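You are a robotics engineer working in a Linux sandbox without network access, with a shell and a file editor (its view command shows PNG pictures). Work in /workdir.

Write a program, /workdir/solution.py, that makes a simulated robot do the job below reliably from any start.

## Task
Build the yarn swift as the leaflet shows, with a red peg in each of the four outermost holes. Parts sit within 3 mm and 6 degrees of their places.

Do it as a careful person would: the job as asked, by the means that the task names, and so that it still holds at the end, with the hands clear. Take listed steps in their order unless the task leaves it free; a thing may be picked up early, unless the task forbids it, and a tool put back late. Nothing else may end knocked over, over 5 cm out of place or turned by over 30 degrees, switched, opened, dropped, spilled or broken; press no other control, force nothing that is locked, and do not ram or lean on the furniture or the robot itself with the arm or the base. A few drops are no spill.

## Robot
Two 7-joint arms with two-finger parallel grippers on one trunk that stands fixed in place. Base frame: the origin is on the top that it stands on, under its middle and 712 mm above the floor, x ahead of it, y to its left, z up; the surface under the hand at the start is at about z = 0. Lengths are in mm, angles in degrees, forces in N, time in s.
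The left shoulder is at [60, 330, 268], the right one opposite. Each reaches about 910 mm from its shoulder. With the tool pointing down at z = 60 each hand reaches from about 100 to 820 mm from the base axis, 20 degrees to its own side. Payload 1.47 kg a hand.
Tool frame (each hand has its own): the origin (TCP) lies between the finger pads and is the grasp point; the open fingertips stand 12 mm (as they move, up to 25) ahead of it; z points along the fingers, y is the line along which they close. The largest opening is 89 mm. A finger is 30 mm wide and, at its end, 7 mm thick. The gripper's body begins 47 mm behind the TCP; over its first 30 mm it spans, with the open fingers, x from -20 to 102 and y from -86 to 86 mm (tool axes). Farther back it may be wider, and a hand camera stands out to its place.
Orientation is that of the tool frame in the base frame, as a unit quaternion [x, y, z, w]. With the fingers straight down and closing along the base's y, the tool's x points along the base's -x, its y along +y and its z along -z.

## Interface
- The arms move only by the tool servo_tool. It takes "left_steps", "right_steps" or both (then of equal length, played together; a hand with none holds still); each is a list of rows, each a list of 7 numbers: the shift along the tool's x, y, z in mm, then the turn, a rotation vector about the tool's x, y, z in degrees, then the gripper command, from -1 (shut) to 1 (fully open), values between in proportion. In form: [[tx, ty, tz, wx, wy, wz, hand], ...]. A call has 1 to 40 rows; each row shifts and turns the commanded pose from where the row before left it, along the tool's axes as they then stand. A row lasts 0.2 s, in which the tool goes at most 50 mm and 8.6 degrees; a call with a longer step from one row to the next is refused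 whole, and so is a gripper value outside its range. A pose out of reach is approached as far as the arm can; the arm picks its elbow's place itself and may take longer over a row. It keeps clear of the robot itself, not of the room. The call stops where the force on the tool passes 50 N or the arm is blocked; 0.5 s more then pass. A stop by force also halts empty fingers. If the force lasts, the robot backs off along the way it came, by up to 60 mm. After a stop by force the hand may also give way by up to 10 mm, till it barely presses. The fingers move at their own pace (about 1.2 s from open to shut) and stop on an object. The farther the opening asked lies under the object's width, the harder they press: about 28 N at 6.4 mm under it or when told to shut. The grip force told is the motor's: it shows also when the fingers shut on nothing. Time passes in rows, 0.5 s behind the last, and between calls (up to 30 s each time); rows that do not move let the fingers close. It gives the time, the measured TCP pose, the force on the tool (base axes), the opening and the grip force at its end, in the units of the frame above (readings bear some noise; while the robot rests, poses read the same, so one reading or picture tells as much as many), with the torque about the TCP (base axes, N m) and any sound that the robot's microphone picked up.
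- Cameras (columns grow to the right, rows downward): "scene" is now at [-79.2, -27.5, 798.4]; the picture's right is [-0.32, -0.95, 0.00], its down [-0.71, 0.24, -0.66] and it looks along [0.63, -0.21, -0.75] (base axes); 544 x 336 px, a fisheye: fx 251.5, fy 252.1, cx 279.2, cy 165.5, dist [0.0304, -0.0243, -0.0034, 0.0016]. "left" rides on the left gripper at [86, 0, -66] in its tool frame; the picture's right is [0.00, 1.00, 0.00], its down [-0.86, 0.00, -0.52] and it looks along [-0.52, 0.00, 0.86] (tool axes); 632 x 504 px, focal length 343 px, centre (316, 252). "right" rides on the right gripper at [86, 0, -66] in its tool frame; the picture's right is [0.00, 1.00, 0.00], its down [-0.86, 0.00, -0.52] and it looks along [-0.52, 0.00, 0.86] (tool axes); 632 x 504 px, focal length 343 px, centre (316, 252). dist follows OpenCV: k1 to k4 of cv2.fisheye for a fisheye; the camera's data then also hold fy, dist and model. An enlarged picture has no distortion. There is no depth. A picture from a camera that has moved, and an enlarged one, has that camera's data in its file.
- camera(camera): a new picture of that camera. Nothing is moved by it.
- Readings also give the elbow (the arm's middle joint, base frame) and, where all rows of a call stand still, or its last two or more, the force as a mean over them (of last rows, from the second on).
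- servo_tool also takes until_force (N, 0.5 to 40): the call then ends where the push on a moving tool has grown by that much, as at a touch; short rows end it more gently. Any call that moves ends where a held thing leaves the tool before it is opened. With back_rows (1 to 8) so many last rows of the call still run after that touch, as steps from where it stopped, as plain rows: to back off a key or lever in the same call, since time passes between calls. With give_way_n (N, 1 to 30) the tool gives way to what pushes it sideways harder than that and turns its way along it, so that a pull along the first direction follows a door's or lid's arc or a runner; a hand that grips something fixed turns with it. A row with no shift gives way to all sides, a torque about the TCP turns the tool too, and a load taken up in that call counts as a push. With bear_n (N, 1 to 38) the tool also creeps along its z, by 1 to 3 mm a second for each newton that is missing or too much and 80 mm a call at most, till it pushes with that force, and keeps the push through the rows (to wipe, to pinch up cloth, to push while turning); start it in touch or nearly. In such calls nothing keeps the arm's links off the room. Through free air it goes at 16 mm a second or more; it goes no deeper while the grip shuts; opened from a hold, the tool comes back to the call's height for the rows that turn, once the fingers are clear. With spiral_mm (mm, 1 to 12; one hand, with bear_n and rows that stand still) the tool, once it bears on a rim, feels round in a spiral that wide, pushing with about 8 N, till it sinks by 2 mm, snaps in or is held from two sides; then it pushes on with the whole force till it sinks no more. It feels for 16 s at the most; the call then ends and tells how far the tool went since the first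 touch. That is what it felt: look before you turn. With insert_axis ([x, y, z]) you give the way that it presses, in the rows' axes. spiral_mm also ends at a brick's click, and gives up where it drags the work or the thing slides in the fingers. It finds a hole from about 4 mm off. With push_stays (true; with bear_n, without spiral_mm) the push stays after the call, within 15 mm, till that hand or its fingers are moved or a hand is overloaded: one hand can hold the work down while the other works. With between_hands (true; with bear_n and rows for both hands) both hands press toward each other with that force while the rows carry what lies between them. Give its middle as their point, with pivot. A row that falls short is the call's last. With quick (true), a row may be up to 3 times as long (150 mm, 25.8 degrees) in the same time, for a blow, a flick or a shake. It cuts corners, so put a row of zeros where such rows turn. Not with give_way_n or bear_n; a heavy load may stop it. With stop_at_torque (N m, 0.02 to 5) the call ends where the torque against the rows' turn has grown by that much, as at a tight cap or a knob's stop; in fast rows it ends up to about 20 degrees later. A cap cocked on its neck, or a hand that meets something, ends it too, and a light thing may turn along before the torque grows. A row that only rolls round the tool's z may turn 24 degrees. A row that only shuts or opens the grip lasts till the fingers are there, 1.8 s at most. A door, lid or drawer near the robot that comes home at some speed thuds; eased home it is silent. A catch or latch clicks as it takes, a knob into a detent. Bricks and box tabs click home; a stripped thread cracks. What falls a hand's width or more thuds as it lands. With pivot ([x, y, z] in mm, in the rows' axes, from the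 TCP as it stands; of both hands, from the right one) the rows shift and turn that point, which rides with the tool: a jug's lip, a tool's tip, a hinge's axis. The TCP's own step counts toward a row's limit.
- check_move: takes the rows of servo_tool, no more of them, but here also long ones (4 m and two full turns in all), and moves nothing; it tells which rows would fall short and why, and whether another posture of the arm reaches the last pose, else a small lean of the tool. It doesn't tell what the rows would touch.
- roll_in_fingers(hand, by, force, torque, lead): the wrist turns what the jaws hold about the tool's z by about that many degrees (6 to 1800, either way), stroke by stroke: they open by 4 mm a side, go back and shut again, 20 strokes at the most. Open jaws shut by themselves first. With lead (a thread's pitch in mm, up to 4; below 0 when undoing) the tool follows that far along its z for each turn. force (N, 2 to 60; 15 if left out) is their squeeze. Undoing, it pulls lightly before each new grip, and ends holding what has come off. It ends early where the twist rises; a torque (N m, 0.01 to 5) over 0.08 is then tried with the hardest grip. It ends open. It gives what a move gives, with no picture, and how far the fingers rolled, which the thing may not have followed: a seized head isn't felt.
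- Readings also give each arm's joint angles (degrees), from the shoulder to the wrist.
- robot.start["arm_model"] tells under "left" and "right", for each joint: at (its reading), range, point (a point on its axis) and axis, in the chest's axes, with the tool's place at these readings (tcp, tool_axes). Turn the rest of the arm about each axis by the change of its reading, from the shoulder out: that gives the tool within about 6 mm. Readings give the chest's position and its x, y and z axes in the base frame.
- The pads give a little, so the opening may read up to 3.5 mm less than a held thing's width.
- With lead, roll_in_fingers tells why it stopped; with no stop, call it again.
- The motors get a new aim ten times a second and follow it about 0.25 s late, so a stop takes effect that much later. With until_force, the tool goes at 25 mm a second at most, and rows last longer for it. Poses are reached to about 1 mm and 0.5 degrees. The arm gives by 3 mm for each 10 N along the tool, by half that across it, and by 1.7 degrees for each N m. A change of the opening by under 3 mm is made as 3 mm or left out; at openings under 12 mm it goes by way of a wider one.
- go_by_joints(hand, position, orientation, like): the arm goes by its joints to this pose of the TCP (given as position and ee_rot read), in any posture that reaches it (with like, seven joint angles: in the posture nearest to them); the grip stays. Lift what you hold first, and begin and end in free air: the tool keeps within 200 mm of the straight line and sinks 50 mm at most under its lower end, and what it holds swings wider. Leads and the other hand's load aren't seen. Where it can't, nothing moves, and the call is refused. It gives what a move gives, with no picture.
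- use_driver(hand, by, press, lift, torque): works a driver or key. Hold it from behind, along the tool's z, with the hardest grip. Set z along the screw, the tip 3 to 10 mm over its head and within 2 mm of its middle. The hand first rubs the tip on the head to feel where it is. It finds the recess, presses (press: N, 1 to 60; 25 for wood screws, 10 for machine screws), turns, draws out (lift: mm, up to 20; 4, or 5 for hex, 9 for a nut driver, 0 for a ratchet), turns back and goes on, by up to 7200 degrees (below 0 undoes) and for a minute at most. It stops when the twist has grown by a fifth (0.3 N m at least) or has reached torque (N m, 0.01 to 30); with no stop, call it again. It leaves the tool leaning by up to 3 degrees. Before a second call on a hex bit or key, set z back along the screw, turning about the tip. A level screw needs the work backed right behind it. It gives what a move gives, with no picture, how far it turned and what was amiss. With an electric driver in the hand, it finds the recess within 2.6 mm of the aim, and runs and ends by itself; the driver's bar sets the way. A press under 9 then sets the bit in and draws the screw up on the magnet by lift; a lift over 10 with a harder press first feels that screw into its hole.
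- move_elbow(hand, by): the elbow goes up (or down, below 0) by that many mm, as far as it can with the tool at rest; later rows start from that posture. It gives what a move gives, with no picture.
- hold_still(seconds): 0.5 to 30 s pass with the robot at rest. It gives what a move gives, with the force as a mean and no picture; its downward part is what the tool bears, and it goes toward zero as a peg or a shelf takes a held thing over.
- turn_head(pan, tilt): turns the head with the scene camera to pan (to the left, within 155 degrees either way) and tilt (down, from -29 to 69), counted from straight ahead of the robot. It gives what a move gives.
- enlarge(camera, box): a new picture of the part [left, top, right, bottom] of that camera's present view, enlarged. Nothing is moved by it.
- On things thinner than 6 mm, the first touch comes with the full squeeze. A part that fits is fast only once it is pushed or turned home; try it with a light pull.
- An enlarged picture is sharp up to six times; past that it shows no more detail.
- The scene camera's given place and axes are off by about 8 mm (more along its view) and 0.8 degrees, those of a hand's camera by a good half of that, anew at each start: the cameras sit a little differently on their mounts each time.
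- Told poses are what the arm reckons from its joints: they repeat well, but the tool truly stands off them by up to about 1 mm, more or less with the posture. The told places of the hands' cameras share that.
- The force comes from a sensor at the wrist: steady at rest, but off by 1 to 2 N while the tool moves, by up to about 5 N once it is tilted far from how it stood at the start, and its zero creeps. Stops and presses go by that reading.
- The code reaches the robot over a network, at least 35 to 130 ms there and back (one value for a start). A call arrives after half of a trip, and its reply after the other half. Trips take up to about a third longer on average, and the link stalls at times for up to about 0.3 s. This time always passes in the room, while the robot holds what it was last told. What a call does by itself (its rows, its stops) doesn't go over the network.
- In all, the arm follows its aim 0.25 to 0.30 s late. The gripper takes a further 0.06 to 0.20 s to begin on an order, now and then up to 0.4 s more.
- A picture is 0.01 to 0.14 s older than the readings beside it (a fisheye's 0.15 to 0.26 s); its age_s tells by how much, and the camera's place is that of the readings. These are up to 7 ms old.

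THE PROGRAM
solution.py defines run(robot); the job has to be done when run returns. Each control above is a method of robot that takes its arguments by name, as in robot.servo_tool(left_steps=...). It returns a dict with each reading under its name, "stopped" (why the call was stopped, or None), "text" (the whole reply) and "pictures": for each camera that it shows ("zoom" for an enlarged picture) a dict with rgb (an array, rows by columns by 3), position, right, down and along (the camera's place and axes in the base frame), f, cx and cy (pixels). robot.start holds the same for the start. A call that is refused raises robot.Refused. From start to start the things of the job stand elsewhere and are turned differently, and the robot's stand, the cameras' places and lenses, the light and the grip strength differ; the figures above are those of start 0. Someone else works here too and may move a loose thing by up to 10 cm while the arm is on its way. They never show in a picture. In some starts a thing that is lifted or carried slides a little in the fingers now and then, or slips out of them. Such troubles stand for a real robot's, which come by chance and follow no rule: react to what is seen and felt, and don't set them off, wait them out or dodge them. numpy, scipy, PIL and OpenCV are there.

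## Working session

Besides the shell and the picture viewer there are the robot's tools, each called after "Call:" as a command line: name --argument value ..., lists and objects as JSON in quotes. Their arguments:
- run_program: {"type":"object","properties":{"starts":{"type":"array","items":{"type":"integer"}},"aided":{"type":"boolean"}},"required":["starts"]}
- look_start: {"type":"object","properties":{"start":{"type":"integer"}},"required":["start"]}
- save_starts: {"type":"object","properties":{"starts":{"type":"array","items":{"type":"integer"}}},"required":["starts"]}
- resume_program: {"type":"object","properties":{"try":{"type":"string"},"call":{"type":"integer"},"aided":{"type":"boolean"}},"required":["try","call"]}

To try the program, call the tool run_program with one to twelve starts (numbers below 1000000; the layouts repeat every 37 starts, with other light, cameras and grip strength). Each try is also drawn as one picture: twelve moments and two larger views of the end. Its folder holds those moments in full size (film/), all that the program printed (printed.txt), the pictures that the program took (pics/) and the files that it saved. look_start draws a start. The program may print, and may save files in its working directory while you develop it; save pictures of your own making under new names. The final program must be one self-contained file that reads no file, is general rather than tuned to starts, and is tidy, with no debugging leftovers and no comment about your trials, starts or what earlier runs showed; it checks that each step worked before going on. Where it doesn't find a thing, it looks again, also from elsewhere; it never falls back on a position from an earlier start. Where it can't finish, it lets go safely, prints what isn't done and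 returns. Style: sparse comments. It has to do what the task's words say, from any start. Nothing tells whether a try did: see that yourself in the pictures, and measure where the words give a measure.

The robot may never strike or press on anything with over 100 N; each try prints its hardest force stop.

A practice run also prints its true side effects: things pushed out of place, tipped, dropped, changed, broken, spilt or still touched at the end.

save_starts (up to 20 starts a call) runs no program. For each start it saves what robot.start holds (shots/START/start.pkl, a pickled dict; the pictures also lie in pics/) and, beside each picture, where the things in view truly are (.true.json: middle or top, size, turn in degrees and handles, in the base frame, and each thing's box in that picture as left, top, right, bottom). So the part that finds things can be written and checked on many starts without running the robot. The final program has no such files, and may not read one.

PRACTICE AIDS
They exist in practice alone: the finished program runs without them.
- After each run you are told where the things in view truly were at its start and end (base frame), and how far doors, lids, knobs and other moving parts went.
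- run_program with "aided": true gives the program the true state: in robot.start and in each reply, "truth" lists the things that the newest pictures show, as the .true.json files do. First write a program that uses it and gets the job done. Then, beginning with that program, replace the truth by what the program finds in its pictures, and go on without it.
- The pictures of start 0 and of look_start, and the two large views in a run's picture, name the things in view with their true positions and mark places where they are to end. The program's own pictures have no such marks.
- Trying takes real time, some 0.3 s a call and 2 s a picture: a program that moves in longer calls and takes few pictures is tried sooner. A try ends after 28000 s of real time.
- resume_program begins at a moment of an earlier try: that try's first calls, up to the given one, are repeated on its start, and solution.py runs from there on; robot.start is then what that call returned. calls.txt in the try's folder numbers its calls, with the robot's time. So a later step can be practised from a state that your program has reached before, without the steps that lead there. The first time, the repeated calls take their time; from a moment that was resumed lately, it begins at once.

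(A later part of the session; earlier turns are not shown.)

```bash
cd /workdir && ls && wc -l src/*.py && cat src/f_bench.py
```

```text
build.py
dev
ev.sh
lg.sh
mont.py
pics
runs
shots
solution.py
src
src_bak1
src_bak2
src_bak3
src_bak4
src_bak5
start0
tab.py
  133 src/a_geometry.py
  168 src/b_shapes.py
  174 src/c_vision.py
  173 src/d_search.py
  188 src/e_arm.py
  416 src/f_bench.py
  455 src/g_handle.py
  147 src/h_job.py
   14 src/z_run.py
 1868 total


# ---------------------------------------------------------------- the bench

FAINT, ENOUGH, SURE = 0.45, 0.58, 0.78  # shares of a shape's edges that the pictures bear out


class Part:
    def __init__(self, name, shape, pose=None):
        self.name, self.shape, self.pose = name, shape, pose

    @property
    def solids(self):
        return [] if self.pose is None else [s.moved(self.pose) for s in self.shape.solids]

    @property
    def centre(self):
        return self.pose[:3, 3]


def level(pose):
    return shift(*pose[:3, 3]) @ turn(z=heading(pose[:, 0]))


class Seat:
    """A place for a part: on which other part, how placed on that, and how far it slides in."""

    def __init__(self, shape, base, offset, depth=0, beside=()):
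        self.shape, self.base, self.offset, self.depth = shape, base, offset, depth
        self.beside = list(beside)

    def turned(self, symmetry):
        return Seat(self.shape, self.base, self.offset @ symmetry, self.depth, self.beside)

    @property
    def pose(self):
        if self.base is None:
            return self.offset
        if self.base.pose is None:
            return None
        pose = level(self.base.pose) @ self.offset
        return lifted(pose, (self.base.pose @ self.offset - pose)[2, 3])

    def is_near(self, part, across=8.0, along=100.0, tilt=20.0):
        if part.shape is not self.shape or part.pose is None or self.pose is None:
            return False
        off = inv(self.pose if self.base is None else self.base.pose @ self.offset) @ part.pose
        upright = abs(off[2, 2]) if self.shape is COLLAR else off[2, 2]
        return norm(off[:2, 3]) < across and abs(off[2, 3]) < along \
            and upright > np.cos(np.radians(tilt))

    def holds(self, part):
        along = 4.0 if self.shape is PEG else 2.5
        tilt = 8.0 if self.shape is TEAL_ARM else 5.0  # a single peg may tip it
        return self.is_near(part, 4.5, along, tilt) and (self.shape.is_round or abs(
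            wrap(heading(part.pose[:, 0]) - heading(self.pose[:, 0]), 180)) < 20)

    def leaning(self):
        """Poses of a pin that stands askew here."""
        tip = shift(z=self.shape.half[2])
        return [self.pose @ inv(tip) @ shift(z=tilt / 3) @ turn(z=way) @ turn(x=tilt) @ tip
                for tilt in range(6, 40, 4) for way in range(0, 360, 10)]


def loose_play(shape):
    """How far a searched pose may be off, in mm and degrees."""
    return 3, 3, 2, 3, 3, 0 if shape.is_round else 2


def is_green(tones):
    return (tones[..., 0] < -0.13) & (tones[..., 1] < -0.05) & (tones[..., 1] > -0.4)


def table_grid(pitch):
    x, y = np.meshgrid(np.arange(0, 520, pitch), np.arange(-1000, 1000, pitch))
    return np.stack([x, y, np.full(x.shape, MAT_TOP)], -1)


def largest_patch(mask):
    mask = cv2.morphologyEx(mask.astype(np.uint8), cv2.MORPH_OPEN, np.ones((3, 3)))
    count, labels = cv2.connectedComponents(cv2.dilate(mask, np.ones((15, 15))))
    return (labels == np.bincount(labels.ravel(), mask.ravel(), count).argmax()) & (mask > 0)


def mat_from_head(robot):
    """Roughly where the green mat lies."""
    grid = table_grid(5)
    for pan in (0, -35, 35):
        robot.turn_head(pan=pan, tilt=62)
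        robot.hold_still(seconds=0.5)
        picture = robot.camera(camera="scene")["pictures"]["scene"]
        axes = np.array([picture[k] for k in ("right", "down", "along")])
        rays = (grid - picture["position"]) @ axes.T
        off_axis = np.arctan2(norm(rays[..., :2]), rays[..., 2])[..., None]
        pixels = unit(rays[..., :2]) * off_axis * picture["f"] + (picture["cx"], picture["cy"])
        rgb = cv2.blur(np.asarray(picture["rgb"], np.float32), (3, 3))
        mat = largest_patch(is_green(log_tones(cv2.remap(rgb, np.float32(pixels), None,
                                                         cv2.INTER_LINEAR))))
        if mat.sum() > 800:
            return grid[mat]
    raise Trouble("the green mat is not in sight")


def mat_in_views(views):
    """The pose that covers most green, and the share of the mat that is seen green there."""
    grid, found = table_grid(4), []
    for yaw in range(-10, 11):
        turned = shift(265) @ turn(z=yaw) @ shift(-265)
        green = np.zeros(grid.shape[:2], bool)
        for view in views:
            pixels = np.float32(view.project(apply(turned, grid)))
            green |= is_green(cv2.remap(view.tones, pixels, None, cv2.INTER_NEAREST))
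        share = cv2.blur(cv2.blur(np.float32(green), (71, 191)), (5, 5))
        centre = apply(turned, grid.reshape(-1, 3)[share.argmax()])
        found.append((shift(*centre[:2]) @ turn(z=yaw), share.max()))
    return max(found, key=lambda result: result[1])


class Bench:
    """What is known of the things on the table, and the means to look at them and move there."""

    def __init__(self, robot):
        self.robot, self.arm, self.held = robot, None, None
        self.parts, self.stack, self.holes = [], [], []
        self.helping = []  # the other hand's solids, while it is over the mat
        self.false_finds, self.setbacks = [], 0

    def start(self):
        readings = dict(self.robot.start)
        arms = [Arm(self.robot, name, readings) for name in ("left", "right")]
        patch = mat_from_head(self.robot)
        side = np.sign(patch[:, 1].mean())
        self.arm, self.idle = arms if side > 0 else arms[::-1]
        inner_end = side * np.percentile(side * patch[:, 1], 0.5)
        self.board = shift(np.percentile(patch[:, 0], 99) - 138, inner_end + side * 380)
        note('head', self.board[:3, 3])  #D
        self.park_idle_arm(-side)
        self.furnish()
        self.arm.move([lifted(self.arm.pose, max(0, 330 - self.arm.pose[2, 3]))])
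        for _ in range(3):
            views = self.survey()
            self.board, share = mat_in_views(views)
            note('mat', untwist(self.board), share)  #D
            self.furnish()
            if share > 0.65 and self.calibrate(views):
                break
        else:
            raise Trouble("the board could not be measured")
        tones = np.vstack([view.tones[is_green(view.tones)] for view in views])
        self.tint = np.median(tones, 0)
        self.list_parts()
        self.take_stock(views)

    def list_parts(self):
        self.foot = foot = Part("bottom foot", BOTTOM_FOOT, self.board @ JIG)
        self.spindle = Part("spindle", SPINDLE, self.board @ SPINDLE_STAND)
        plain, teal = Part("plain arm", PLAIN_ARM), Part("teal arm", TEAL_ARM)
        self.parts = [foot, Part("cross foot", CROSS_FOOT), self.spindle, Part("collar", COLLAR),
                      plain, teal] + [Part("peg", PEG, self.board @ at) for at in PEG_STANDS]
        self.stack = [Seat(CROSS_FOOT, foot, turn(z=90), 24),
                      Seat(SPINDLE, foot, shift(z=36), 20),
                      Seat(COLLAR, foot, shift(z=23), 68),
                      Seat(PLAIN_ARM, foot, shift(z=ARM_HEIGHT) @ turn(z=45), 46),
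                      Seat(TEAL_ARM, plain, turn(z=90), 46)]
        self.holes = [Seat(PEG, bar, shift(side * PEG_HOLES[-1], 0, 40), 15)
                      for bar in (plain, teal) for side in (-1, 1)]

    def park_idle_arm(self, side):
        idle = self.idle
        outward = np.clip(side * (self.board[1, 3] - idle.base[1]) + 720, 0, 250)
        away = idle.to_polar(idle.pose)
        away[1], away[2] = min(away[1], 480), max(away[2], 300)
        away = idle.from_polar(away)
        self.parked = idle.from_polar((side * np.degrees(np.arcsin(outward / 300)), 300, 330, 0, 0, 0))
        idle.move([away] + idle.sweep(away, self.parked)[::2])

    def furnish(self):
        """The things that stay put: table and mat, stands, leaflet, walls, the robot itself."""
        def on_board(solids):
            return [solid.moved(self.board) for solid in solids]

        self.ground = [box((-1500, 1500), (-1500, 1500), (-200, 0))]
        self.ground += on_board([box((-140, 140), (-380, 380), (-100, MAT_TOP))])
        self.stands = [Seat(PEG, None, self.board @ at, 15) for at in PEG_STANDS]
        self.stands.append(Seat(SPINDLE, None, self.board @ SPINDLE_STAND, 22))
        self.blocks = on_board(
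            [Solid(shift(*stand[:2, 3], 14), (12, 12, 8)) for stand in PEG_STANDS] +
            [Solid(shift(*SPINDLE_STAND[:2, 3], 17), (13, 13, 11))] +
            [box((-6, 46), (s * 98, s * 117), (6, 16)) for s in (-1, 1)])
        self.fixtures = on_board([Solid(shift(145) @ turn(y=28) @ shift(8, 0, 152), (8, 213, 152))])
        self.fixtures += [post(-15, 0, 50, (0, 90)), post(-25, 0, 50, (90, 800))]
        self.keep_out = on_board([box((270, 600), (-1500, 1500), (170, 900)),
                                  box((370, 600), (-1500, 1500), (0, 900)),
                                  box((240, 600), (-212, 212), (0, 120)),
                                  box((-600, 600), (890, 1200), (0, 900))])
        self.keep_out.append(post(-10, 0, 61, (0, 95)))
        for x, y, _ in (self.arm.base, self.idle.base):
            self.fixtures += [post(x, y, 63, (0, 12)), post(x, y, 47, (0, 330))]
            self.keep_out += [post(x, y, 69, (0, 330)),
                              box((x - 150, x + 80), (y - 35, y + 35), (34, 90))]
        if self.idle.pose[2, 3] < 400:
            self.keep_out.append(box((-300, 105), (-90, 90), (-500, 15)).moved(self.idle.pose))

    def things(self, *but):
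        return self.blocks + [s for part in self.parts if part not in but for s in part.solids]

    def hiding(self, *but):
        return self.things(*but) + self.fixtures + self.helping

    def obstacles(self, *but):
        return self.things(*but) + self.fixtures + self.keep_out

    def routes(self, start, end, points, solids, floor=0.0):
        """Ways up, round the arm's base and down again, the lowest first."""
        lowest = max(start[2, 3], floor)
        rooms = [solid.distance(apply(start, points)).min() for solid in solids]
        untouched = [solid for solid, room in zip(solids, rooms) if room > 0]
        solids = [solid.grown(min(0, room - 3)) if solid in self.keep_out else solid
                  for solid, room in zip(solids, rooms)]
        for margin, rise in itertools.product((15, 7), (0, 20, 45, 75, 110, 160, 220)):
            a = lifted(start, lowest + rise - start[2, 3])
            b = lifted(end, max(0, lowest + rise - end[2, 3]))
            if not (is_clear(column(start, a[2, 3] - start[2, 3]), points, untouched, 0.0)
                    and is_clear(column(end, b[2, 3] - end[2, 3]), points, solids, 1.0)):
                continue
            for lag, bulge in itertools.product((0, 35, -35), (0, 40, -40, 90, -90, -170)):
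                sweep = self.arm.sweep(a, b, bulge, lag)
                steps = np.arange(len(sweep))
                margins = np.minimum(margin, 2 + 5 * np.minimum(steps, steps[::-1]))
                if is_clear(sweep, points, solids + self.ground, margins) and (
                        bulge == lag == 0 or np.isfinite(max(map(self.arm.strain, sweep[1:-1])))):
                    yield sweep[::2] + [end]

    def free_routes(self, end, opening):
        start = self.arm.pose
        floor = 200 if norm(start[:2, 3] - end[:2, 3]) > 60 else 0
        return self.routes(start, end, hand_points(opening), self.obstacles() + self.helping, floor)

    def travel(self, routes, onward, stride):
        """Takes the first route that the arm can follow and go on from; tells if there is one."""
        for path in itertools.islice(routes, 8):
            if self.arm.can_follow(path, onward):
                self.arm.move(path, stride)
                return True
        note('no way')  #D
        return False

    def go(self, end):
        return (np.isfinite(self.arm.strain(end))
                and self.travel(self.free_routes(end, self.arm.opening), [], 45))

    def survey(self, x=115, spin=None, span=330):
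        """Views from above along the board; with a spin, from the side."""
        spots = [apply(self.board, (x, y, 330)) for y in np.linspace(-span, span, 3 + span // 200)]
        if self.arm.pose[1, 3] > self.board[1, 3]:
            spots.reverse()
        self.arm.set_fingers(89)
        views = [self.arm.look() for spot in spots
                 if self.go(tool_pose(spot, heading(spot - self.arm.base) + spin if spin else 0))]
        if not views:
            raise Trouble("the hand can't get to where it sees the board")
        return views

    def calibrate(self, views):
        """Finds the camera's mount error and the board from the mat's outline and grid."""
        views, error = list(views), self.arm.mount_error
        for y, spin in ((60, 110), (0, 0), (-60, -110)):
            spot = apply(self.board, (40, y, 200))
            if self.go(tool_pose(spot, heading(spot - self.arm.base) + spin)):
                if not spin:
                    self.arm.raise_elbow()
                views.append(self.arm.look())
        outline = [(MAT_EDGE, np.eye(4)), (BOTTOM_FOOT, JIG)] + [(PEG, p) for p in PEG_STANDS]

        def refine(guess, shapes, reaches):
            def layout(x):
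                error[:] = (guess + x)[:6]
                board = self.board @ twist((guess + x)[6:])
                return [(view, shape, board @ at, ()) for view in views for shape, at in shapes]
            return guess + adjust(layout, (3, 3, 8, 0.5, 0.5, 0.5, 8, 8, 0, 0, 0, 1), reaches)

        for _ in range(3):
            x = refine(np.zeros(12), outline, (22, 10, 4, 1.5))
            x = refine(x, [(MAT_GRID, np.eye(4))], (1.5, 1.5))
            board = self.board @ twist(x[6:])
            shares = [support([(view, MAT_GRID, board, ())]) for view in views]
            rim = support([(view, MAT_EDGE, board, ()) for view in views])
            note('cal', x, untwist(board), np.array(shares), '%.2f' % rim)  #D
            if sorted(shares)[1] > 0.3 and rim > 0.3:
                self.board = board
                self.furnish()
                return True
        return False

    def follow_board(self, views):
        """The board lies loose: if it was pushed, all that is on it is looked for further on."""
        board, others = self.board, self.hiding()
        for shape, reaches in ((MAT_EDGE, (20, 8, 3, 1)), (MAT_GRID, (1.5, 1.5))):
            share, motion = fit([(shape, board, others)], views, board, (6, 6, 0, 0, 0, 1), reaches)
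            board = motion @ board
        note('board', '%.2f' % share, moved(self.board, board))  #D
        if share > 0.35:
            for part in self.parts:
                if part.pose is not None:
                    part.pose = board @ inv(self.board) @ part.pose
            self.board = board
            self.furnish()

    def fits(self, part, guesses, views, sigma=None, pivot=None):
        """The support and the pose found near each guess, the best first."""
        shape, others = part.shape, self.hiding(part)
        sigma = sigma or ((3, 3, 1.5, 1.5, 1.5, 0) if shape.is_round else (3, 3, 1.5, 0.7, 1, 2))
        found = []
        for guess in guesses:
            share, motion = fit([(shape, guess, others)], views,
                                guess if pivot is None else pivot, sigma)
            found.append((share, motion @ guess))
        return sorted(found, key=lambda result: -result[0])

    def locate(self, part, guesses, views, sigma=None, pivot=None, least=ENOUGH):
        """Takes the pose near the guesses that the views bear out best; gives its support, or 0."""
        for share, pose in self.fits(part, guesses, views, sigma, pivot)[:1]:
            note('locate' if share > least else 'MISS', part.name, [v.id for v in views], len(guesses), '%.2f' % share, moved(guesses[0] if part.pose is None else part.pose, pose), truth(part, pose))  #D
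            if share > least:
                part.pose = pose
                return share
        return 0.0

    def track(self, part, views):
        return part.pose is not None and self.locate(part, [part.pose], views)

    def inspect(self, part, guess):
        """Looks from near by whether a part lies as guessed."""
        arm, centre, views = self.arm, guess[:3, 3], []
        offset = (centre - arm.base) * (1, 1, 0)
        spot = arm.base + unit(offset) * np.clip(norm(offset), 220, 620) + 200 * UP
        spot[0] = min(spot[0], self.board[0, 3] + 115)
        for spin in (45, -45, 0, 110, -110):
            if len(views) < 2 and self.go(tool_pose(spot, heading(spot - arm.base) + spin)):
                views.append(arm.zoom(arm.look(), centre, part.shape.half.max() + 25))
        return views and self.locate(part, [guess, guess @ turn(x=180)], views,
                                     loose_play(part.shape), least=0.68)

    def find(self, part, views):
        """Searches the views for a part: first where it belongs, then however it may lie."""
        shape = part.shape
        seats = [seat for seat in self.stack + self.holes + self.stands
                 if seat.shape is shape and seat.pose is not None
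                 and not any(map(seat.is_near, self.parts))]
        yaws = range(-15, 16, 3) if shape is PLAIN_ARM else (0,)
        if self.locate(part, [seat.pose @ turn(z=yaw) for seat in seats for yaw in yaws], views):
            return
        twins = [solid for other in self.parts if other.shape.colour == shape.colour
                 for solid in other.solids]
        evidence = [Evidence(view, shape.colour, self.tint, self.things(), self.fixtures + twins)
                    for view in views]
        corners = np.array([(-90, -650), (600, 650)]) + (0, self.board[1, 3])
        guesses = search(shape, evidence, lying(shape, evidence, *corners))
        if shape is PEG:
            guesses += search(shape, evidence, [pose for seat in seats for pose in seat.leaning()])
        if shape is not COLLAR:
            guesses += [guess @ turn(x=180) for guess in guesses]
        if shape is SPINDLE:
            guesses += search_by_top(shape, evidence, *corners)
        bearers = self.hiding() + self.ground
        found = [(share, pose) for share, pose in self.fits(part, guesses, views, loose_play(shape))
                 if share > 0.35 and not is_clear([pose], shape.body, bearers, 8)
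                 and is_clear([pose], np.zeros((1, 3)), self.keep_out, -10)]
        for _ in range(min(3, len(found))):
            share, pose = max(((share - self.doubt(shape, pose), pose) for share, pose in found),
                              key=lambda result: result[0])
            note('find', part.name, len(guesses), '%.2f' % share, truth(part, pose))  #D
            if share > SURE and shape is not SPINDLE:
                part.pose = pose
            if part.pose is not None or share < 0.2 or self.inspect(part, pose):
                return
            self.false_finds.append((shape, pose))

    def doubt(self, shape, pose):
        return 0.3 * any(other is shape and norm(place[:3, 3] - pose[:3, 3]) < 8
                         for other, place in self.false_finds)

    def forget(self, part):
        self.false_finds.append((part.shape, part.pose))
        part.pose = None

    def is_mounted(self, part):
        """Whether a part is on the hub, or stands in a hole or a stand, however badly."""
        return norm((part.centre - self.foot.centre)[:2]) < 8 or any(
            seat.is_near(part, 30, 20, 42) for seat in self.holes + self.stands)

    def is_filled(self, seat):
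        return any(seat.holds(part) for part in self.parts if part is not self.held)

    def steps_done(self):
        return max((n for n, seat in enumerate(self.stack, 1) if self.is_filled(seat)), default=0)

    def built_parts(self):
        pegs = [part for part in self.parts
                if part is not self.held and any(hole.holds(part) for hole in self.holes)]
        return self.parts[:self.steps_done() + 1] + pegs

    def loose_parts(self):
        built = self.built_parts()
        return [part for part in self.parts if part not in built]

    def take_stock(self, views):
        """Measures all parts anew. Those built in under the arms may be hidden, but can't leave."""
        self.follow_board(views)
        done = self.steps_done()
        captive = self.parts[:min(done + 1, 4)] if done else []
        lost = [part for part in self.parts if not self.track(part, views) and part not in captive]
        for part in lost:
            part.pose = None
        for part in lost:
            self.find(part, views)
```

```bash
cd /workdir && cat src/g_handle.py
```

```text
# ---------------------------------------------------------------- handling

HOVER = 30
RESTING = 1.3  # a gap under a peg's shoulder that can't be told from none
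FINGER_ROOM = ((24, 8), (12, 6), (12, 3), (7, 1.5))  # spare opening and margin, the best first

Plan = namedtuple("Plan", "grip width spare way_out seat")


def is_upright(pose):
    return abs(pose[2, 2]) > 0.7


def grips(shape, pose):
    """Ways to hold a shape as it lies: cost, tool pose and the width between the fingers."""
    axes, leans, rolls = pose[:3, :3], (0, 15, 30, -15, -30), (0,)

    def pinch(origin, along, yaw, pitch, width, depth):
        corner = np.clip(pitch / 3, -15, 15)
        rise = (15 - abs(corner)) * abs(np.sin(np.radians(pitch)))
        return (origin @ tool_pose((along, 0, rise - depth), yaw, pitch)
                @ shift(-corner, 0, -finger_reach(width)))

    if shape.is_round and abs(axes[2, 2]) > 0.5:
        origin = pose @ turn(x=0 if axes[2, 2] > 0 else 180)
        width = 2 * shape.half[0]
        for yaw, pitch in itertools.product(range(0, 360, 15), leans):
            if shape is COLLAR:
                yield abs(pitch) / 8, pinch(origin, 0, yaw, pitch, width, 7), width
            else:
                yield abs(pitch) / 8, origin @ tool_pose((0, 0, 33), yaw, pitch), width
        if abs(axes[2, 2]) > 0.9:
            return
    if shape.is_round:
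        along, across = axes[:, 2], unit(np.cross(UP, axes[:, 2]))
        width, height = 2 * shape.half[0], shape.half[0]
        spots = (0,) if shape is COLLAR else (26, *range(-40, 47, 12))
        leans, gaps, rolls = leans + (45, -45), (1.5, height - 2.5), (0, 15, -15)
    else:
        k = 1 if abs(axes[2, 1]) < abs(axes[2, 2]) else 2
        along, across = axes[:, 0], axes[:, k] * np.sign(np.cross(axes[:, 0], axes[:, k])[2])
        width, height = 2 * shape.half[k], shape.half[3 - k]
        spots = [side * (shape.half[1] + d) for d in range(23, int(0.7 * shape.half[0]), 15)
                 for side in (-1, 1)]
        gaps = (2.5, 6, height)
    origin = frame(np.column_stack([along, across, np.cross(along, across)]), pose[:3, 3])
    for spot, yaw, pitch, gap in itertools.product(spots, (0, 180), leans, gaps):
        if shape is PEG:
            width = 2 * np.interp(spot + np.arange(-15, 16), *shape.profile.T[::-1]).max()
        depth = min(height - gaps[0], height - gap + abs(pitch) / 12)
        for roll in rolls if gap == gaps[-1] else (0,):
            yield (abs(pitch) / 6 + abs(roll) / 4 + abs(abs(spot) - abs(spots[0])) / 8 + gap / 2,
                   pinch(origin @ turn(x=roll), spot, yaw, pitch, width, depth), width)


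def alike(shape):
    """The turns after which a shape looks the same."""
    flips = (0, 180) if shape is COLLAR else (0,)
    return [turn(z=spin) @ turn(x=flip)
            for spin in range(0, 360, 15 if shape.is_round else 180) for flip in flips]


class Handler(Bench):
    """Takes parts and puts them into seats."""

    def load(self, part, grip, width, sag=15):
        """The hand and the part in it, also where it would be after sliding down."""
        body = apply(inv(grip), part.shape.body)
        return np.vstack([hand_points(width), body, body[::3] + sag * Z])

    def puts(self, grip, seats):
        """For a grip: cost and seat of each way round in which the part can be put down."""
        for rank, seat in enumerate(seats):
            pose = seat.pose
            for symmetry in alike(seat.shape):
                put = pose @ symmetry @ grip
                if angle(put[:3, 2], -UP) < 33 and abs(put[2, 1]) < 0.15:
                    cost = rank / 2 + self.arm.strain(put) + 20 * abs(put[2, 1])
                    if np.isfinite(cost):
                        yield cost, seat.turned(symmetry)

    def has_room(self, part, seat, grip, width, margin=5.0):
        way, hand = column(seat.pose @ grip, seat.depth + HOVER), hand_points(width + 7 + margin)
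        return (is_clear(way, hand, self.things(part) + self.ground + seat.beside, 0.5)
                and is_clear(way, hand, self.fixtures + self.keep_out, margin))

    def way_out(self, part, pick, width):
        """Shifts that free a part: upward, and aside first if anything is over it."""
        body, load = part.shape.body, self.load(part, inv(part.pose) @ pick, width, 0)
        things, fixed = self.things(part), self.fixtures + self.keep_out
        rise = 25 + next((z for z in range(5, 120, 5)
                          if is_clear([lifted(part.pose, z)], body, things + self.ground, 2)), 5)
        if self.is_mounted(part):
            out = shift(*part.pose[:3, 2] * part.pose[2, 2] * 15)
            return [out, lifted(out, rise - 15)]
        up = column(lifted(pick, 10), 150)
        if is_clear(up, load, fixed, 5) and is_clear(up, load, things, -1.5):
            return [shift(z=rise)]
        for margin, distance, slope, direction in itertools.product(
                (1, -2), (15, 30, 60, 100), (0, 0.6), range(0, 360, 30)):
            aside = apply(turn(z=direction), (1, 0, slope)) * distance
            slide = [shift(*aside * t + 4 * UP) @ pick for t in np.linspace(0.3, 1, 6)]
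            if (is_clear(slide, load, things + fixed, margin)
                    and is_clear(column(lifted(slide[-1], 10), 150), load, things + fixed, 5)
                    and np.isfinite(self.arm.strain(slide[-1]))):
                return [shift(z=4), shift(*aside + 4 * UP), shift(*aside + rise * UP)]
        return None

    def picks(self, part, pose):
        """Cost, tool pose, width and spare opening of each grip that has room if a part lies so."""
        solids = self.obstacles(part) + self.helping
        for cost, pick, width in grips(part.shape, pose):
            cost += self.arm.strain(pick) + 3 * max(0, self.setbacks - 1) * RANDOM.random()
            if np.isfinite(cost) and is_clear([pick], hand_points(width), self.ground + solids, 0):
                way_in = [backed(pick, distance) for distance in range(0, 81, 16)]
                for cramp, (spare, margin) in enumerate(FINGER_ROOM):
                    hand = hand_points(width + spare)
                    if is_clear([pick], hand, self.ground, 0) and is_clear(way_in, hand, solids, margin):
                        yield cost + 1.5 * cramp, pick, width, spare
                        break

    def plan(self, part, seats):
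        """A grip and a seat such that the arm can take the part and put it there."""
        arm, picks, options = self.arm, list(self.picks(part, part.pose)), []
        for n, (cost, pick, _, _) in enumerate(picks):
            grip, spin = inv(part.pose) @ pick, arm.to_polar(pick)[3]
            for put_cost, seat in self.puts(grip, seats):
                spinning = abs(arm.to_polar(seat.pose @ grip)[3] - spin) / 150
                options.append((cost + put_cost + spinning, n, seat))
        failures = np.zeros(len(picks))
        for total, n, seat in sorted(options, key=lambda option: option[0]):
            _, pick, width, spare = picks[n]
            grip = inv(part.pose) @ pick
            if failures[n] >= 4 or not self.has_room(part, seat, grip, width):
                continue
            way_out = self.way_out(part, pick, width)
            approach = way_out and next(self.free_routes(backed(pick, 80), width + spare), None)
            carry = approach and next(self.routes(
                way_out[-1] @ pick, lifted(seat.pose @ grip, seat.depth + HOVER),
                self.load(part, grip, width), self.obstacles(part)), None)
            if carry and arm.can_follow(approach, [pick], carry, [seat.pose @ grip]):
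                note('plan', part.name, '%.1f' % total, failures.sum(), spare, way_out[-1][:3, 3], arm.to_polar(pick), arm.to_polar(seat.pose @ grip), 'z %.0f' % carry[0][2, 3])  #D
                return Plan(grip, width, spare, way_out, seat)
            failures[n] += 1 if approach and arm.can_follow(approach, [pick]) else 4
            if np.count_nonzero(failures) > 30:
                break
        note('no plan', part.name, len(picks), len(options), failures.sum())  #D
        return None

    def take(self, part, plan):
        arm, views = self.arm, []
        arm.set_fingers(plan.width + plan.spare)
        if not self.go(backed(part.pose @ plan.grip, 80)):
            raise Trouble(f"there is no way to the {part.name}")
        doubtful = not part.shape.is_round or part.shape is SPINDLE and not is_upright(part.pose)
        for distance in (40, 0):
            views.append(arm.look())
            views.append(arm.zoom(views[-1], part.centre, 55))
            if not (self.locate(part, [part.pose], views)
                    and support([(views[-2], part.shape, part.pose, self.hiding(part))]) > 0.5
                    or self.helping):
                self.forget(part)
                raise Trouble(f"the {part.name} isn't where it was seen")
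            pick, top = part.pose @ plan.grip, part.pose[:, 2]
            if doubtful and not distance and not self.helping:
                self.locate(part, [part.pose, part.pose @ turn(x=180)], views[1::2])
                if top @ part.pose[:, 2] < 0:
                    raise Trouble(f"the {part.name} lies the other way up")
            arm.move([backed(pick, distance + 38), backed(pick, distance)], stride=5, touch=6)
            if arm.pose[2, 3] > pick[2, 3] + distance + 3:
                raise Trouble(f"the fingers met something above the {part.name}")
        arm.shut(plan.width)
        note('shut', arm.opening, plan.width, moved(part.pose @ plan.grip, arm.pose))  #D
        self.held, self.width, self.in_hand = part, arm.opening, inv(arm.pose) @ part.pose
        self.in_hand[1, 3] = 0
        self.dismiss_helper()
        way_out = [step @ arm.pose for step in plan.way_out]
        if any(hole.is_near(part, 30, 20, 42) for hole in self.holes):
            arm.move(way_out[:1], stride=1)
        arm.move(way_out, stride=10)
        self.close_look(None, apply(arm.pose, self.in_hand[:3, 3]))

    def is_holding(self):
        return self.held is not None and self.arm.opening > self.width - 8

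    def measure_held(self, views):
        """Sees how the part sits in the fingers, in which it may have slid or swung."""
        part, tool = self.held, self.arm.pose
        if not self.is_holding():
            raise Trouble(f"the {part.name} slipped out of the fingers")
        pads = tool @ shift(z=finger_reach(self.width) - 10)
        play = 1.5 if part.shape.is_round else 0.4
        sigma = (3, 0.5, 3, play, 4, play)
        part.pose = tool @ self.in_hand
        slid = [shift(z=-drop) @ pads @ turn(y=swing) @ inv(pads) @ part.pose
                for drop in (0, 7, 14, 21, 28, -7) for swing in range(-28, 29, 7)]
        unmoved = support([(view, part.shape, part.pose, self.hiding(part)) for view in views])
        least = max(ENOUGH, unmoved - 0.02)
        share = self.locate(part, [part.pose], views, sigma, pads, least) or unmoved
        if share < SURE and not (self.locate(part, slid + [part.pose], views, sigma, pads, least)
                                 or share > ENOUGH):
            raise Trouble(f"the {part.name} can't be made out in the fingers")
        self.in_hand = inv(tool) @ part.pose

    def measure_swift(self, base, views):
        """Measures the feet, then the arms, which turn and rock; tells whether the base is seen."""
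        built = self.built_parts()
        stages = [(built[:2], built, (1, 1, 0.5, 0, 0, 0.3)),
                  (built[4:], built[4:], (1.5, 1.5, 0.3, 1, 1, 1.5))]
        for bar in sorted(built[4:6], key=lambda bar: bar is base) if built[5:] else ():
            group = [bar] + [peg for peg in built[6:] if abs(apply(inv(bar.pose), peg.centre)[1]) < 30]
            stages.append((group, group, (0.5, 0.5, 0.3, 0.5, 2, 1)))
        for group, movers, sigma in stages:
            if group:
                items = [(part.shape, part.pose, self.hiding(part)) for part in group]
                share, motion = fit(items, views, level(group[0].pose), sigma)
                note('swift', group[0].name, len(group), '%.2f' % share, moved(group[0].pose, motion @ group[0].pose), truth(group[0], motion @ group[0].pose))  #D
                for part in movers if share > ENOUGH else ():
                    part.pose = motion @ part.pose
        return share > FAINT

    def close_look(self, base, point):
        """Measures the held part and its base in the same pictures; tells if the base was seen."""
        view = self.arm.look()
        views = [view, self.arm.zoom(view, point, 55)]
        self.measure_held(views)
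        return base is None or self.measure_swift(base, views)

    def carry(self, seat):
        part, grip = self.held, inv(self.in_hand)
        return self.travel(self.routes(self.arm.pose, lifted(seat.pose @ grip, seat.depth + HOVER),
                                       self.load(part, grip, self.width), self.obstacles(part)),
                           [seat.pose @ grip], 30)

    def align(self, seat):
        """Brings the held part to just above the mouth of its seat."""
        part, arm = self.held, self.arm
        bottom = -Z * part.shape.half[2]
        for attempt in range(9):
            if not self.close_look(seat.base, apply(seat.pose, bottom) + UP * (seat.depth + 15)):
                raise Trouble("the swift isn't as it was seen")
            goal = lifted(seat.pose, seat.depth + 4)
            if seat.base and part.shape in (COLLAR, PLAIN_ARM, TEAL_ARM):
                goal[:2, 3] = apply(self.spindle.pose, Z * SPINDLE.half[2])[:2]
            error = apply(goal, bottom) - apply(part.pose, bottom)
            askew = norm(untwist(goal @ inv(part.pose))[3:])
            note('align', error, '%.1f' % askew)  #D
            if norm(error[:2]) < 0.5 + 0.1 * attempt and abs(error[2]) < 1.5 and askew < 1.2:
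                return
            if not self.has_room(part, seat, inv(self.in_hand), self.width, 0):
                raise Trouble(f"the {part.name} sits too far askew in the fingers")
            target = goal @ inv(self.in_hand)
            if arm.move([lifted(target, max(6, -error[2])), target], stride=4, touch=8):
                arm.move([lifted(arm.pose, 15)], stride=8)
        raise Trouble(f"the {part.name} can't be lined up")

    def shoulder_gap(self, seat):
        """How far a peg has still to go into its hole; infinite unless it is straight in it."""
        peg = self.held
        if not self.close_look(seat.base, seat.pose[:3, 3] - 20 * UP):
            return np.inf
        eye, mouth = apply(inv(peg.pose), [(self.arm.pose @ CAMERA_MOUNT)[:3, 3], apply(
            seat.base.pose @ seat.offset, PEG_SHOULDER * Z)])
        # A second measure of the mouth: where the line of sight to it meets the peg's axis.
        sight = mouth - eye
        met = eye - sight * (eye[:2] @ sight[:2]) / (sight[:2] @ sight[:2])
        gap = PEG_SHOULDER - (met[2] + mouth[2]) / 2
        note('gap %.1f (%.1f) z %.1f miss %.1f off %.1f' % (gap, PEG_SHOULDER - met[2], peg.centre[2], norm(met[:2]), norm(mouth[:2])), truth(peg, peg.pose))  #D
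        is_in = norm(met[:2]) < 1.4 and norm(mouth[:2]) < 2.5 and gap < seat.depth - 2
        return gap if is_in and angle(peg.pose[:3, 2], UP) < 2.2 else np.inf

    def drop_to(self, height):
        """How far the held part's middle is above a height."""
        return (self.arm.pose @ self.in_hand)[2, 3] - height

    def zigzag(self, seat, start, end):
        """Takes the held peg from one height to another, swaying so that its arm doesn't cling."""
        drops = self.drop_to(np.linspace(start, end, max(5, int(abs(end - start) / 0.3))))
        widths = np.minimum(1.6, 0.35 * np.arange(len(drops))[::-1])
        self.arm.move([shift(*seat.base.pose[:3, 0] * width * (-1) ** n - drop * UP) @ self.arm.pose
                       for n, (width, drop) in enumerate(zip(widths, drops))], 1.5, touch=5)

    def gap_at(self, seat, height):
        for tolerance in (0.3, 0.5, 0.6, 0.7):
            if abs(self.drop_to(height)) > tolerance:
                self.arm.move([lifted(self.arm.pose, -0.85 * self.drop_to(height))], 1.5, touch=5)
        return self.shoulder_gap(seat)

    def lower_peg(self, seat):
        """Works a peg into its hole until its shoulder just rests, or else out again.

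        The arms tip at the least push, and if they rock they throw the pegs out.
        """
        mouth, rest = seat.pose[2, 3] + seat.depth, self.true_place(seat)[2, 3] - 0.35
        self.zigzag(seat, mouth + 2, mouth - 6)
        if self.shoulder_gap(seat) < np.inf:
            self.straighten(seat)
            for rock in (TEAL_ROCK, 0, -TEAL_ROCK) if seat.base.shape is TEAL_ARM else (0, -0.8):
                gap = self.gap_at(seat, rest + rock)
                if RESTING < gap < np.inf and not rock:
                    self.zigzag(seat, rest + 0.5, rest)
                    gap = self.gap_at(seat, rest)
                if gap < RESTING - rock / 4:
                    return True
                if gap == np.inf:
                    break
        self.zigzag(seat, self.held.centre[2], mouth + 1)
        return False

    def lower(self, seat):
        """Lowers the held part until it rests; tells whether it went into its seat."""
        part, arm = self.held, self.arm
        if seat.base and part.shape is PEG:
            return self.lower_peg(seat)
        end = shift(*self.true_place(seat)[:3, 3] - 1.5 * UP - part.centre) @ arm.pose
        touched = arm.move([end], stride=2, touch=5)
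        for way in (X, -X, Y, -Y, 2 * X, -2 * X, 2 * Y, -2 * Y):
            left = arm.pose[2, 3] - end[2, 3]
            if not touched or left < 3.5 or not seat.depth:
                break
            aside = shift(*seat.pose[:3, :3] @ way * 0.8) @ end
            touched = arm.move([lifted(aside, left), lifted(aside, left - 3), end], stride=2, touch=7)
        self.close_look(seat.base, seat.pose[:3, 3] - UP * part.shape.half[2] / 2)
        note('lowered', touched, arm.pose[:3, 3] - end[:3, 3], untwist(inv(seat.pose) @ part.pose))  #D
        return seat.is_near(part, 4, 5)

    def true_place(self, seat):
        """A seat's pose if the spindle stands straight and the arms lie as in the leaflet."""
        if seat.base is None:
            return seat.pose
        hub = lifted(level(self.foot.pose), JIG[2, 3] - self.foot.centre[2])
        yaw = 45 * round(heading((inv(hub) @ seat.base.pose)[:, 0]) / 45)
        return hub @ shift(z=ARM_HEIGHT * (seat.base is not self.foot)) @ turn(z=yaw) @ seat.offset

    def straighten(self, seat):
        """Draws the entered part, and with it the spindle and the arms, over its true place."""
        part, arm, hub = self.held, self.arm, self.foot.centre
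        is_last = self.loose_parts() == [part]
        slack = 6 if part.shape is PEG and not is_last else 1
        for _ in range(3):
            place, rotor = self.true_place(seat), self.built_parts()[4:]
            error = (place[:3, 3] - part.centre) * (1, 1, 0)
            swing = 0 if part.shape.is_round else wrap(heading(place[:, 0]) - heading(part.pose[:, 0]))
            path = [shift(*error) @ swung(part.centre, swing) @ arm.pose]
            for bar in rotor[:2] if is_last else ():
                lag = wrap(heading(bar.pose[:, 0]) - heading(self.stack[3].pose[:, 0]), 90)
                note('lag', bar.name, '%.2f' % lag)  #D
                if bar is not seat.base and abs(lag) > 0.5:
                    path.insert(0, swung(hub, -np.sign(lag) * LAP_PLAY) @ path[0])
            note('straighten', error, '%.2f' % swing)  #D
            if norm(error) < slack and abs(swing) < 0.3 and len(path) == 1 or not is_clear(
                    path, hand_points(self.width + 12), self.fixtures + self.keep_out, 1):
                return
            arm.move(path, stride=1.5, touch=4)
            if norm(error) > 4 and part.shape is PEG:
                swing = heading(place[:3, 3] - hub) - heading(part.centre - hub)
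            for other in rotor if abs(swing) > LAP_PLAY else ():
                other.pose = swung(hub, swing) @ other.pose
            self.close_look(seat.base, place[:3, 3])

    def release(self):
        part, self.held = self.held, None
        self.arm.set_fingers(self.arm.opening + 12)
        self.arm.move([lifted(self.arm.pose, 60)], stride=15)
        return part

    def insert(self, seat):
        """Puts the part that hovers over its seat into it, and sees that it stays there."""
        part, arm = self.held, self.arm
        for _ in range(3):
            self.align(seat)
            above = lifted(arm.pose, 5)
            if self.lower(seat):
                break
            arm.move([above], stride=2)
        else:
            raise Trouble(f"the {part.name} doesn't go in")
        if seat.base and part.shape not in (CROSS_FOOT, PEG):
            self.straighten(seat)
        self.release()
        view = arm.look()
        views = [view, arm.zoom(view, part.centre, 60)]
        if seat.base:
            self.measure_swift(seat.base, views)
        if not self.locate(part, [seat.pose], views):
            part.pose = None
            raise Trouble(f"the {part.name} isn't where it was put")
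        if seat.base and part.shape in (COLLAR, PLAIN_ARM):
            self.track(self.spindle, views)

    def fetch(self, part, plan):
        self.take(part, plan)
        if not self.carry(plan.seat):
            raise Trouble(f"there is no way for the {part.name}")

    def transfer(self, part, seats):
        """Moves a part into one of the seats; tells whether there was a way to try."""
        plan = self.plan(part, seats)
        if plan:
            self.fetch(part, plan)
            self.insert(plan.seat)
            self.arm.raise_elbow()
        return plan is not None

    def station(self, roll=0, radius=555, height=230, lean=90):
        """Where the other hand holds a part: level, and pointing along the mat."""
        azimuth = -65 * np.sign(self.idle.base[1])
        return self.idle.from_polar((azimuth, radius, height, 0, 0, -lean)) @ turn(z=roll)

    def helper_path(self):
        midway = self.station(0, 400, 300, 45)
        return (self.idle.sweep(self.parked, midway)[::2]
                + self.idle.sweep(midway, self.station(0, 510))[::2])

    def dismiss_helper(self):
        if self.helping:
            helper, self.helping = self.idle, []
            helper.set_fingers(50)
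            helper.move([helper.pose @ shift(z=-45)], stride=15)
            helper.move(self.helper_path()[::-1])

    def hand_over(self, seat, before, after):
        """Gives the hovering part to the other hand, which then rolls it over."""
        part, arm, helper = self.held, self.arm, self.idle
        self.close_look(None, seat.pose[:3, 3] + HOVER * UP)
        if not self.has_room(part, seat, inv(self.in_hand), self.width, 0):
            raise Trouble(f"the {part.name} sits too far askew in the fingers")
        arm.move([seat.pose @ inv(self.in_hand)], stride=10)
        self.helping = hand_solids(self.station(after), 25)
        helper.set_fingers(50)
        helper.move(self.helper_path() + [self.station(before, 510)])
        helper.move([self.station(before)], stride=5, touch=10)
        helper.shut(2 * part.shape.half.min())
        self.release()
        arm.move([lifted(arm.pose, 70)])
        helper.move([self.station(0), self.station(after)])
        part.pose = self.station(after) @ inv(self.station(before)) @ seat.pose

    def turn_over(self, part):
        """Leaves a part right way up in the other hand; tells whether there was a way to try."""
        is_pin = part.shape in (PEG, SPINDLE)
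        upright = level(self.station() @ turn(y=-90)) @ (
            shift(12, 0, 28) if is_pin else shift(part.shape.half[0] - 10))
        for before, after in itertools.permutations((0, 90, -90), 2):
            if part.shape is not COLLAR and is_pin == (after == 0):
                offered = self.station(before) @ inv(self.station(after)) @ upright
                plan = self.plan(part, [Seat(part.shape, None, offered, 0,
                                             hand_solids(self.station(before), 50))])
                if plan:
                    self.fetch(part, plan)
                    self.hand_over(plan.seat, before, after)
                    return True
        return False
```

```bash
cd /workdir && cat src/h_job.py src/z_run.py
```

```text
# ---------------------------------------------------------------- the job

class Job(Handler):
    def open_seats(self):
        """The seats that are to be filled next. The teal arm gets both its pegs first."""
        done, pegs = self.steps_done(), self.stands[0].pose[:3, 3]
        holes = [hole for hole in self.holes if not self.is_filled(hole)]
        return self.stack[done:done + 1] or sorted(
            (hole for hole in holes if hole.base is holes[-1].base),
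            key=lambda hole: -norm(hole.pose[:3, 3] - pegs))

    def room_for(self, seat):
        """The space that has to be free for a seat; for a bar, down to the mat."""
        pose = seat.pose if seat.base is self.foot or self.steps_done() > 3 else (
            self.stack[3].pose @ seat.offset)
        l, w, h = seat.shape.half
        return box((-l, l), (-w, w), (-h + 8 if seat.shape.is_round else -60, 100)).moved(pose)

    def free_stands(self, part):
        return [stand for stand in self.stands if stand.shape is part.shape
                and not any(stand.is_near(other) for other in self.parts if other is not self.held)]

    def free_spots(self, part):
        """Seats where a part can lie out of the way with the same side up, the best first."""
        shape, up = part.shape, part.pose[2, :3]
        if shape in (PEG, SPINDLE) and is_upright(part.pose):
            return self.free_stands(part)
        if shape.is_round:
            rest = turn(y=0 if is_upright(part.pose) else 90)
        else:
            rest = turn(x=90 * round(heading(up[::-1]) / 90))
        body = apply(rest, shape.body)
        places = np.array([shift(x, y) @ turn(z=yaw) for x in range(-110, 111, 22)
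                           for y in range(-520, 521, 26) for yaw in range(0, 360, 30)])
        points = apply(places, body[::len(body) // 50 | 1])
        over_mat = (np.abs(points[..., :2]) < (150, 390)).all(-1).mean(1)
        places[:, 2, 3] = MAT_TOP * (over_mat > 0) - body[:, 2].min()
        poses = self.board @ places @ rest
        points = apply(poses, shape.body[::len(body) // 50 | 1])
        taken = self.obstacles(part) + [self.room_for(seat) for seat in self.stack]
        room = np.min([solid.distance(points).min(1) for solid in taken], 0)
        reach = norm(poses[:, :3, 3] - self.arm.base)
        scores = (np.minimum(room, 70 if shape.is_round else 45)
                  - norm(poses[:, :3, 3] - part.centre) / 25
                  - np.maximum(0, np.maximum(240 - reach, reach - 600)) / 2)
        scores[(room < 10) | (over_mat > 0) & (over_mat < 0.8)] = -np.inf
        spots = []
        while len(spots) < 16 and np.isfinite(scores.max()):
            best = scores.argmax()
            spots.append(Seat(shape, None, poses[best]))
            scores[norm(points - points[best]).max(1) < 50] = -np.inf
        return spots

    def set_aside(self, part):
        note('set aside', part.name)  #D
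        return self.transfer(part, self.free_spots(part))

    def clear_round(self, solids, margin, but):
        """Sets aside a loose part that lies within the margin of the solids, if there is one."""
        return any(self.set_aside(other) for other in self.loose_parts()
                   if other is not but and other.pose is not None
                   and not self.is_mounted(other)
                   and not is_clear([other.pose], other.shape.body, solids, margin))

    def hunt(self, part):
        """Looks for a part from other sides, and beyond the ends of the board."""
        for x, spin, span in ((115, None, 600), (-10, 75, 450), (-10, -75, 450), (115, None, 250)):
            self.take_stock(self.survey(x, spin, span))
            if part.pose is not None:
                return True
        return False

    def fill(self, seats):
        """Does one thing toward filling one of the seats; tells whether there was any to do."""
        def urgency(part):
            return (part.pose is None, not any(seat.is_near(part) for seat in seats),
                    any(stand.is_near(part) for stand in self.stands))

        for part in sorted((p for p in self.loose_parts() if p.shape is seats[0].shape), key=urgency):
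            note('=====', part.name)  #D
            if part.pose is None:
                return self.hunt(part)
            room = [self.room_for(seats[0])]
            if (self.clear_round(room, 4, part)
                    or self.transfer(part, seats)
                    or self.turn_over(part) and (self.transfer(part, seats) or self.set_aside(part))
                    or self.clear_round(part.solids, 40, part)
                    or self.clear_round(room, 30, part)
                    or self.set_aside(part)):
                return True
        return False

    def set_down(self):
        """Puts the held part back in a stand or on a free spot."""
        self.close_look(None, apply(self.arm.pose, self.in_hand[:3, 3]))
        part, grip = self.held, inv(self.in_hand)
        for _, seat in sorted(self.puts(grip, self.free_spots(part)), key=lambda put: put[0])[:60]:
            if self.has_room(part, seat, grip, self.width) and self.carry(seat):
                return self.insert(seat)

    def free_hand(self):
        """Lets go of whatever is held, gently, and takes the hand up."""
        arm = self.arm
        with suppress(Trouble):
            self.dismiss_helper()
        with suppress(Trouble):
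            if self.is_holding():
                self.set_down()
        with suppress(Trouble):
            if self.is_holding():
                arm.move([lifted(arm.pose, 25 - arm.pose[2, 3])], stride=4, touch=3)
        self.held = None
        if arm.grip_command == -1:
            arm.set_fingers(arm.opening + 12)
        for _ in range(2):
            with suppress(Trouble):
                arm.move([lifted(arm.pose, max(0, 220 - arm.pose[2, 3]))], stride=20)
                arm.raise_elbow()
                return

    def build(self):
        """Works until a fresh look shows all seats filled, or nothing more can be tried."""
        fresh, record = True, 0
        while self.setbacks < 10:
            seats = self.open_seats()
            if len(self.built_parts()) > record:
                record, self.setbacks = len(self.built_parts()), 0
            else:
                self.setbacks += 1
            try:
                if seats and self.fill(seats):
                    fresh = False
                    continue
                if fresh:
                    return
            except Trouble as trouble:
                print(f"Looking again: {trouble}")
                note('TROUBLE', trouble)  #D
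            self.free_hand()
            self.take_stock(self.survey())
            fresh = True
        raise Trouble("too many attempts have failed")

    def undone(self):
        return [part.name for part in self.loose_parts()] if self.parts else ["all parts"]


def run(robot):
    job = Job(robot)
    try:
        job.start()
        job.build()
        missing = job.undone()
    except (Trouble, robot.Refused) as trouble:
        print(f"Stopped: {trouble}")
        if job.parts:
            job.free_hand()
        missing = job.undone() + ["the last check"]
    print(f"Not done: {', '.join(missing)}." if missing else "The yarn swift is built.")
```

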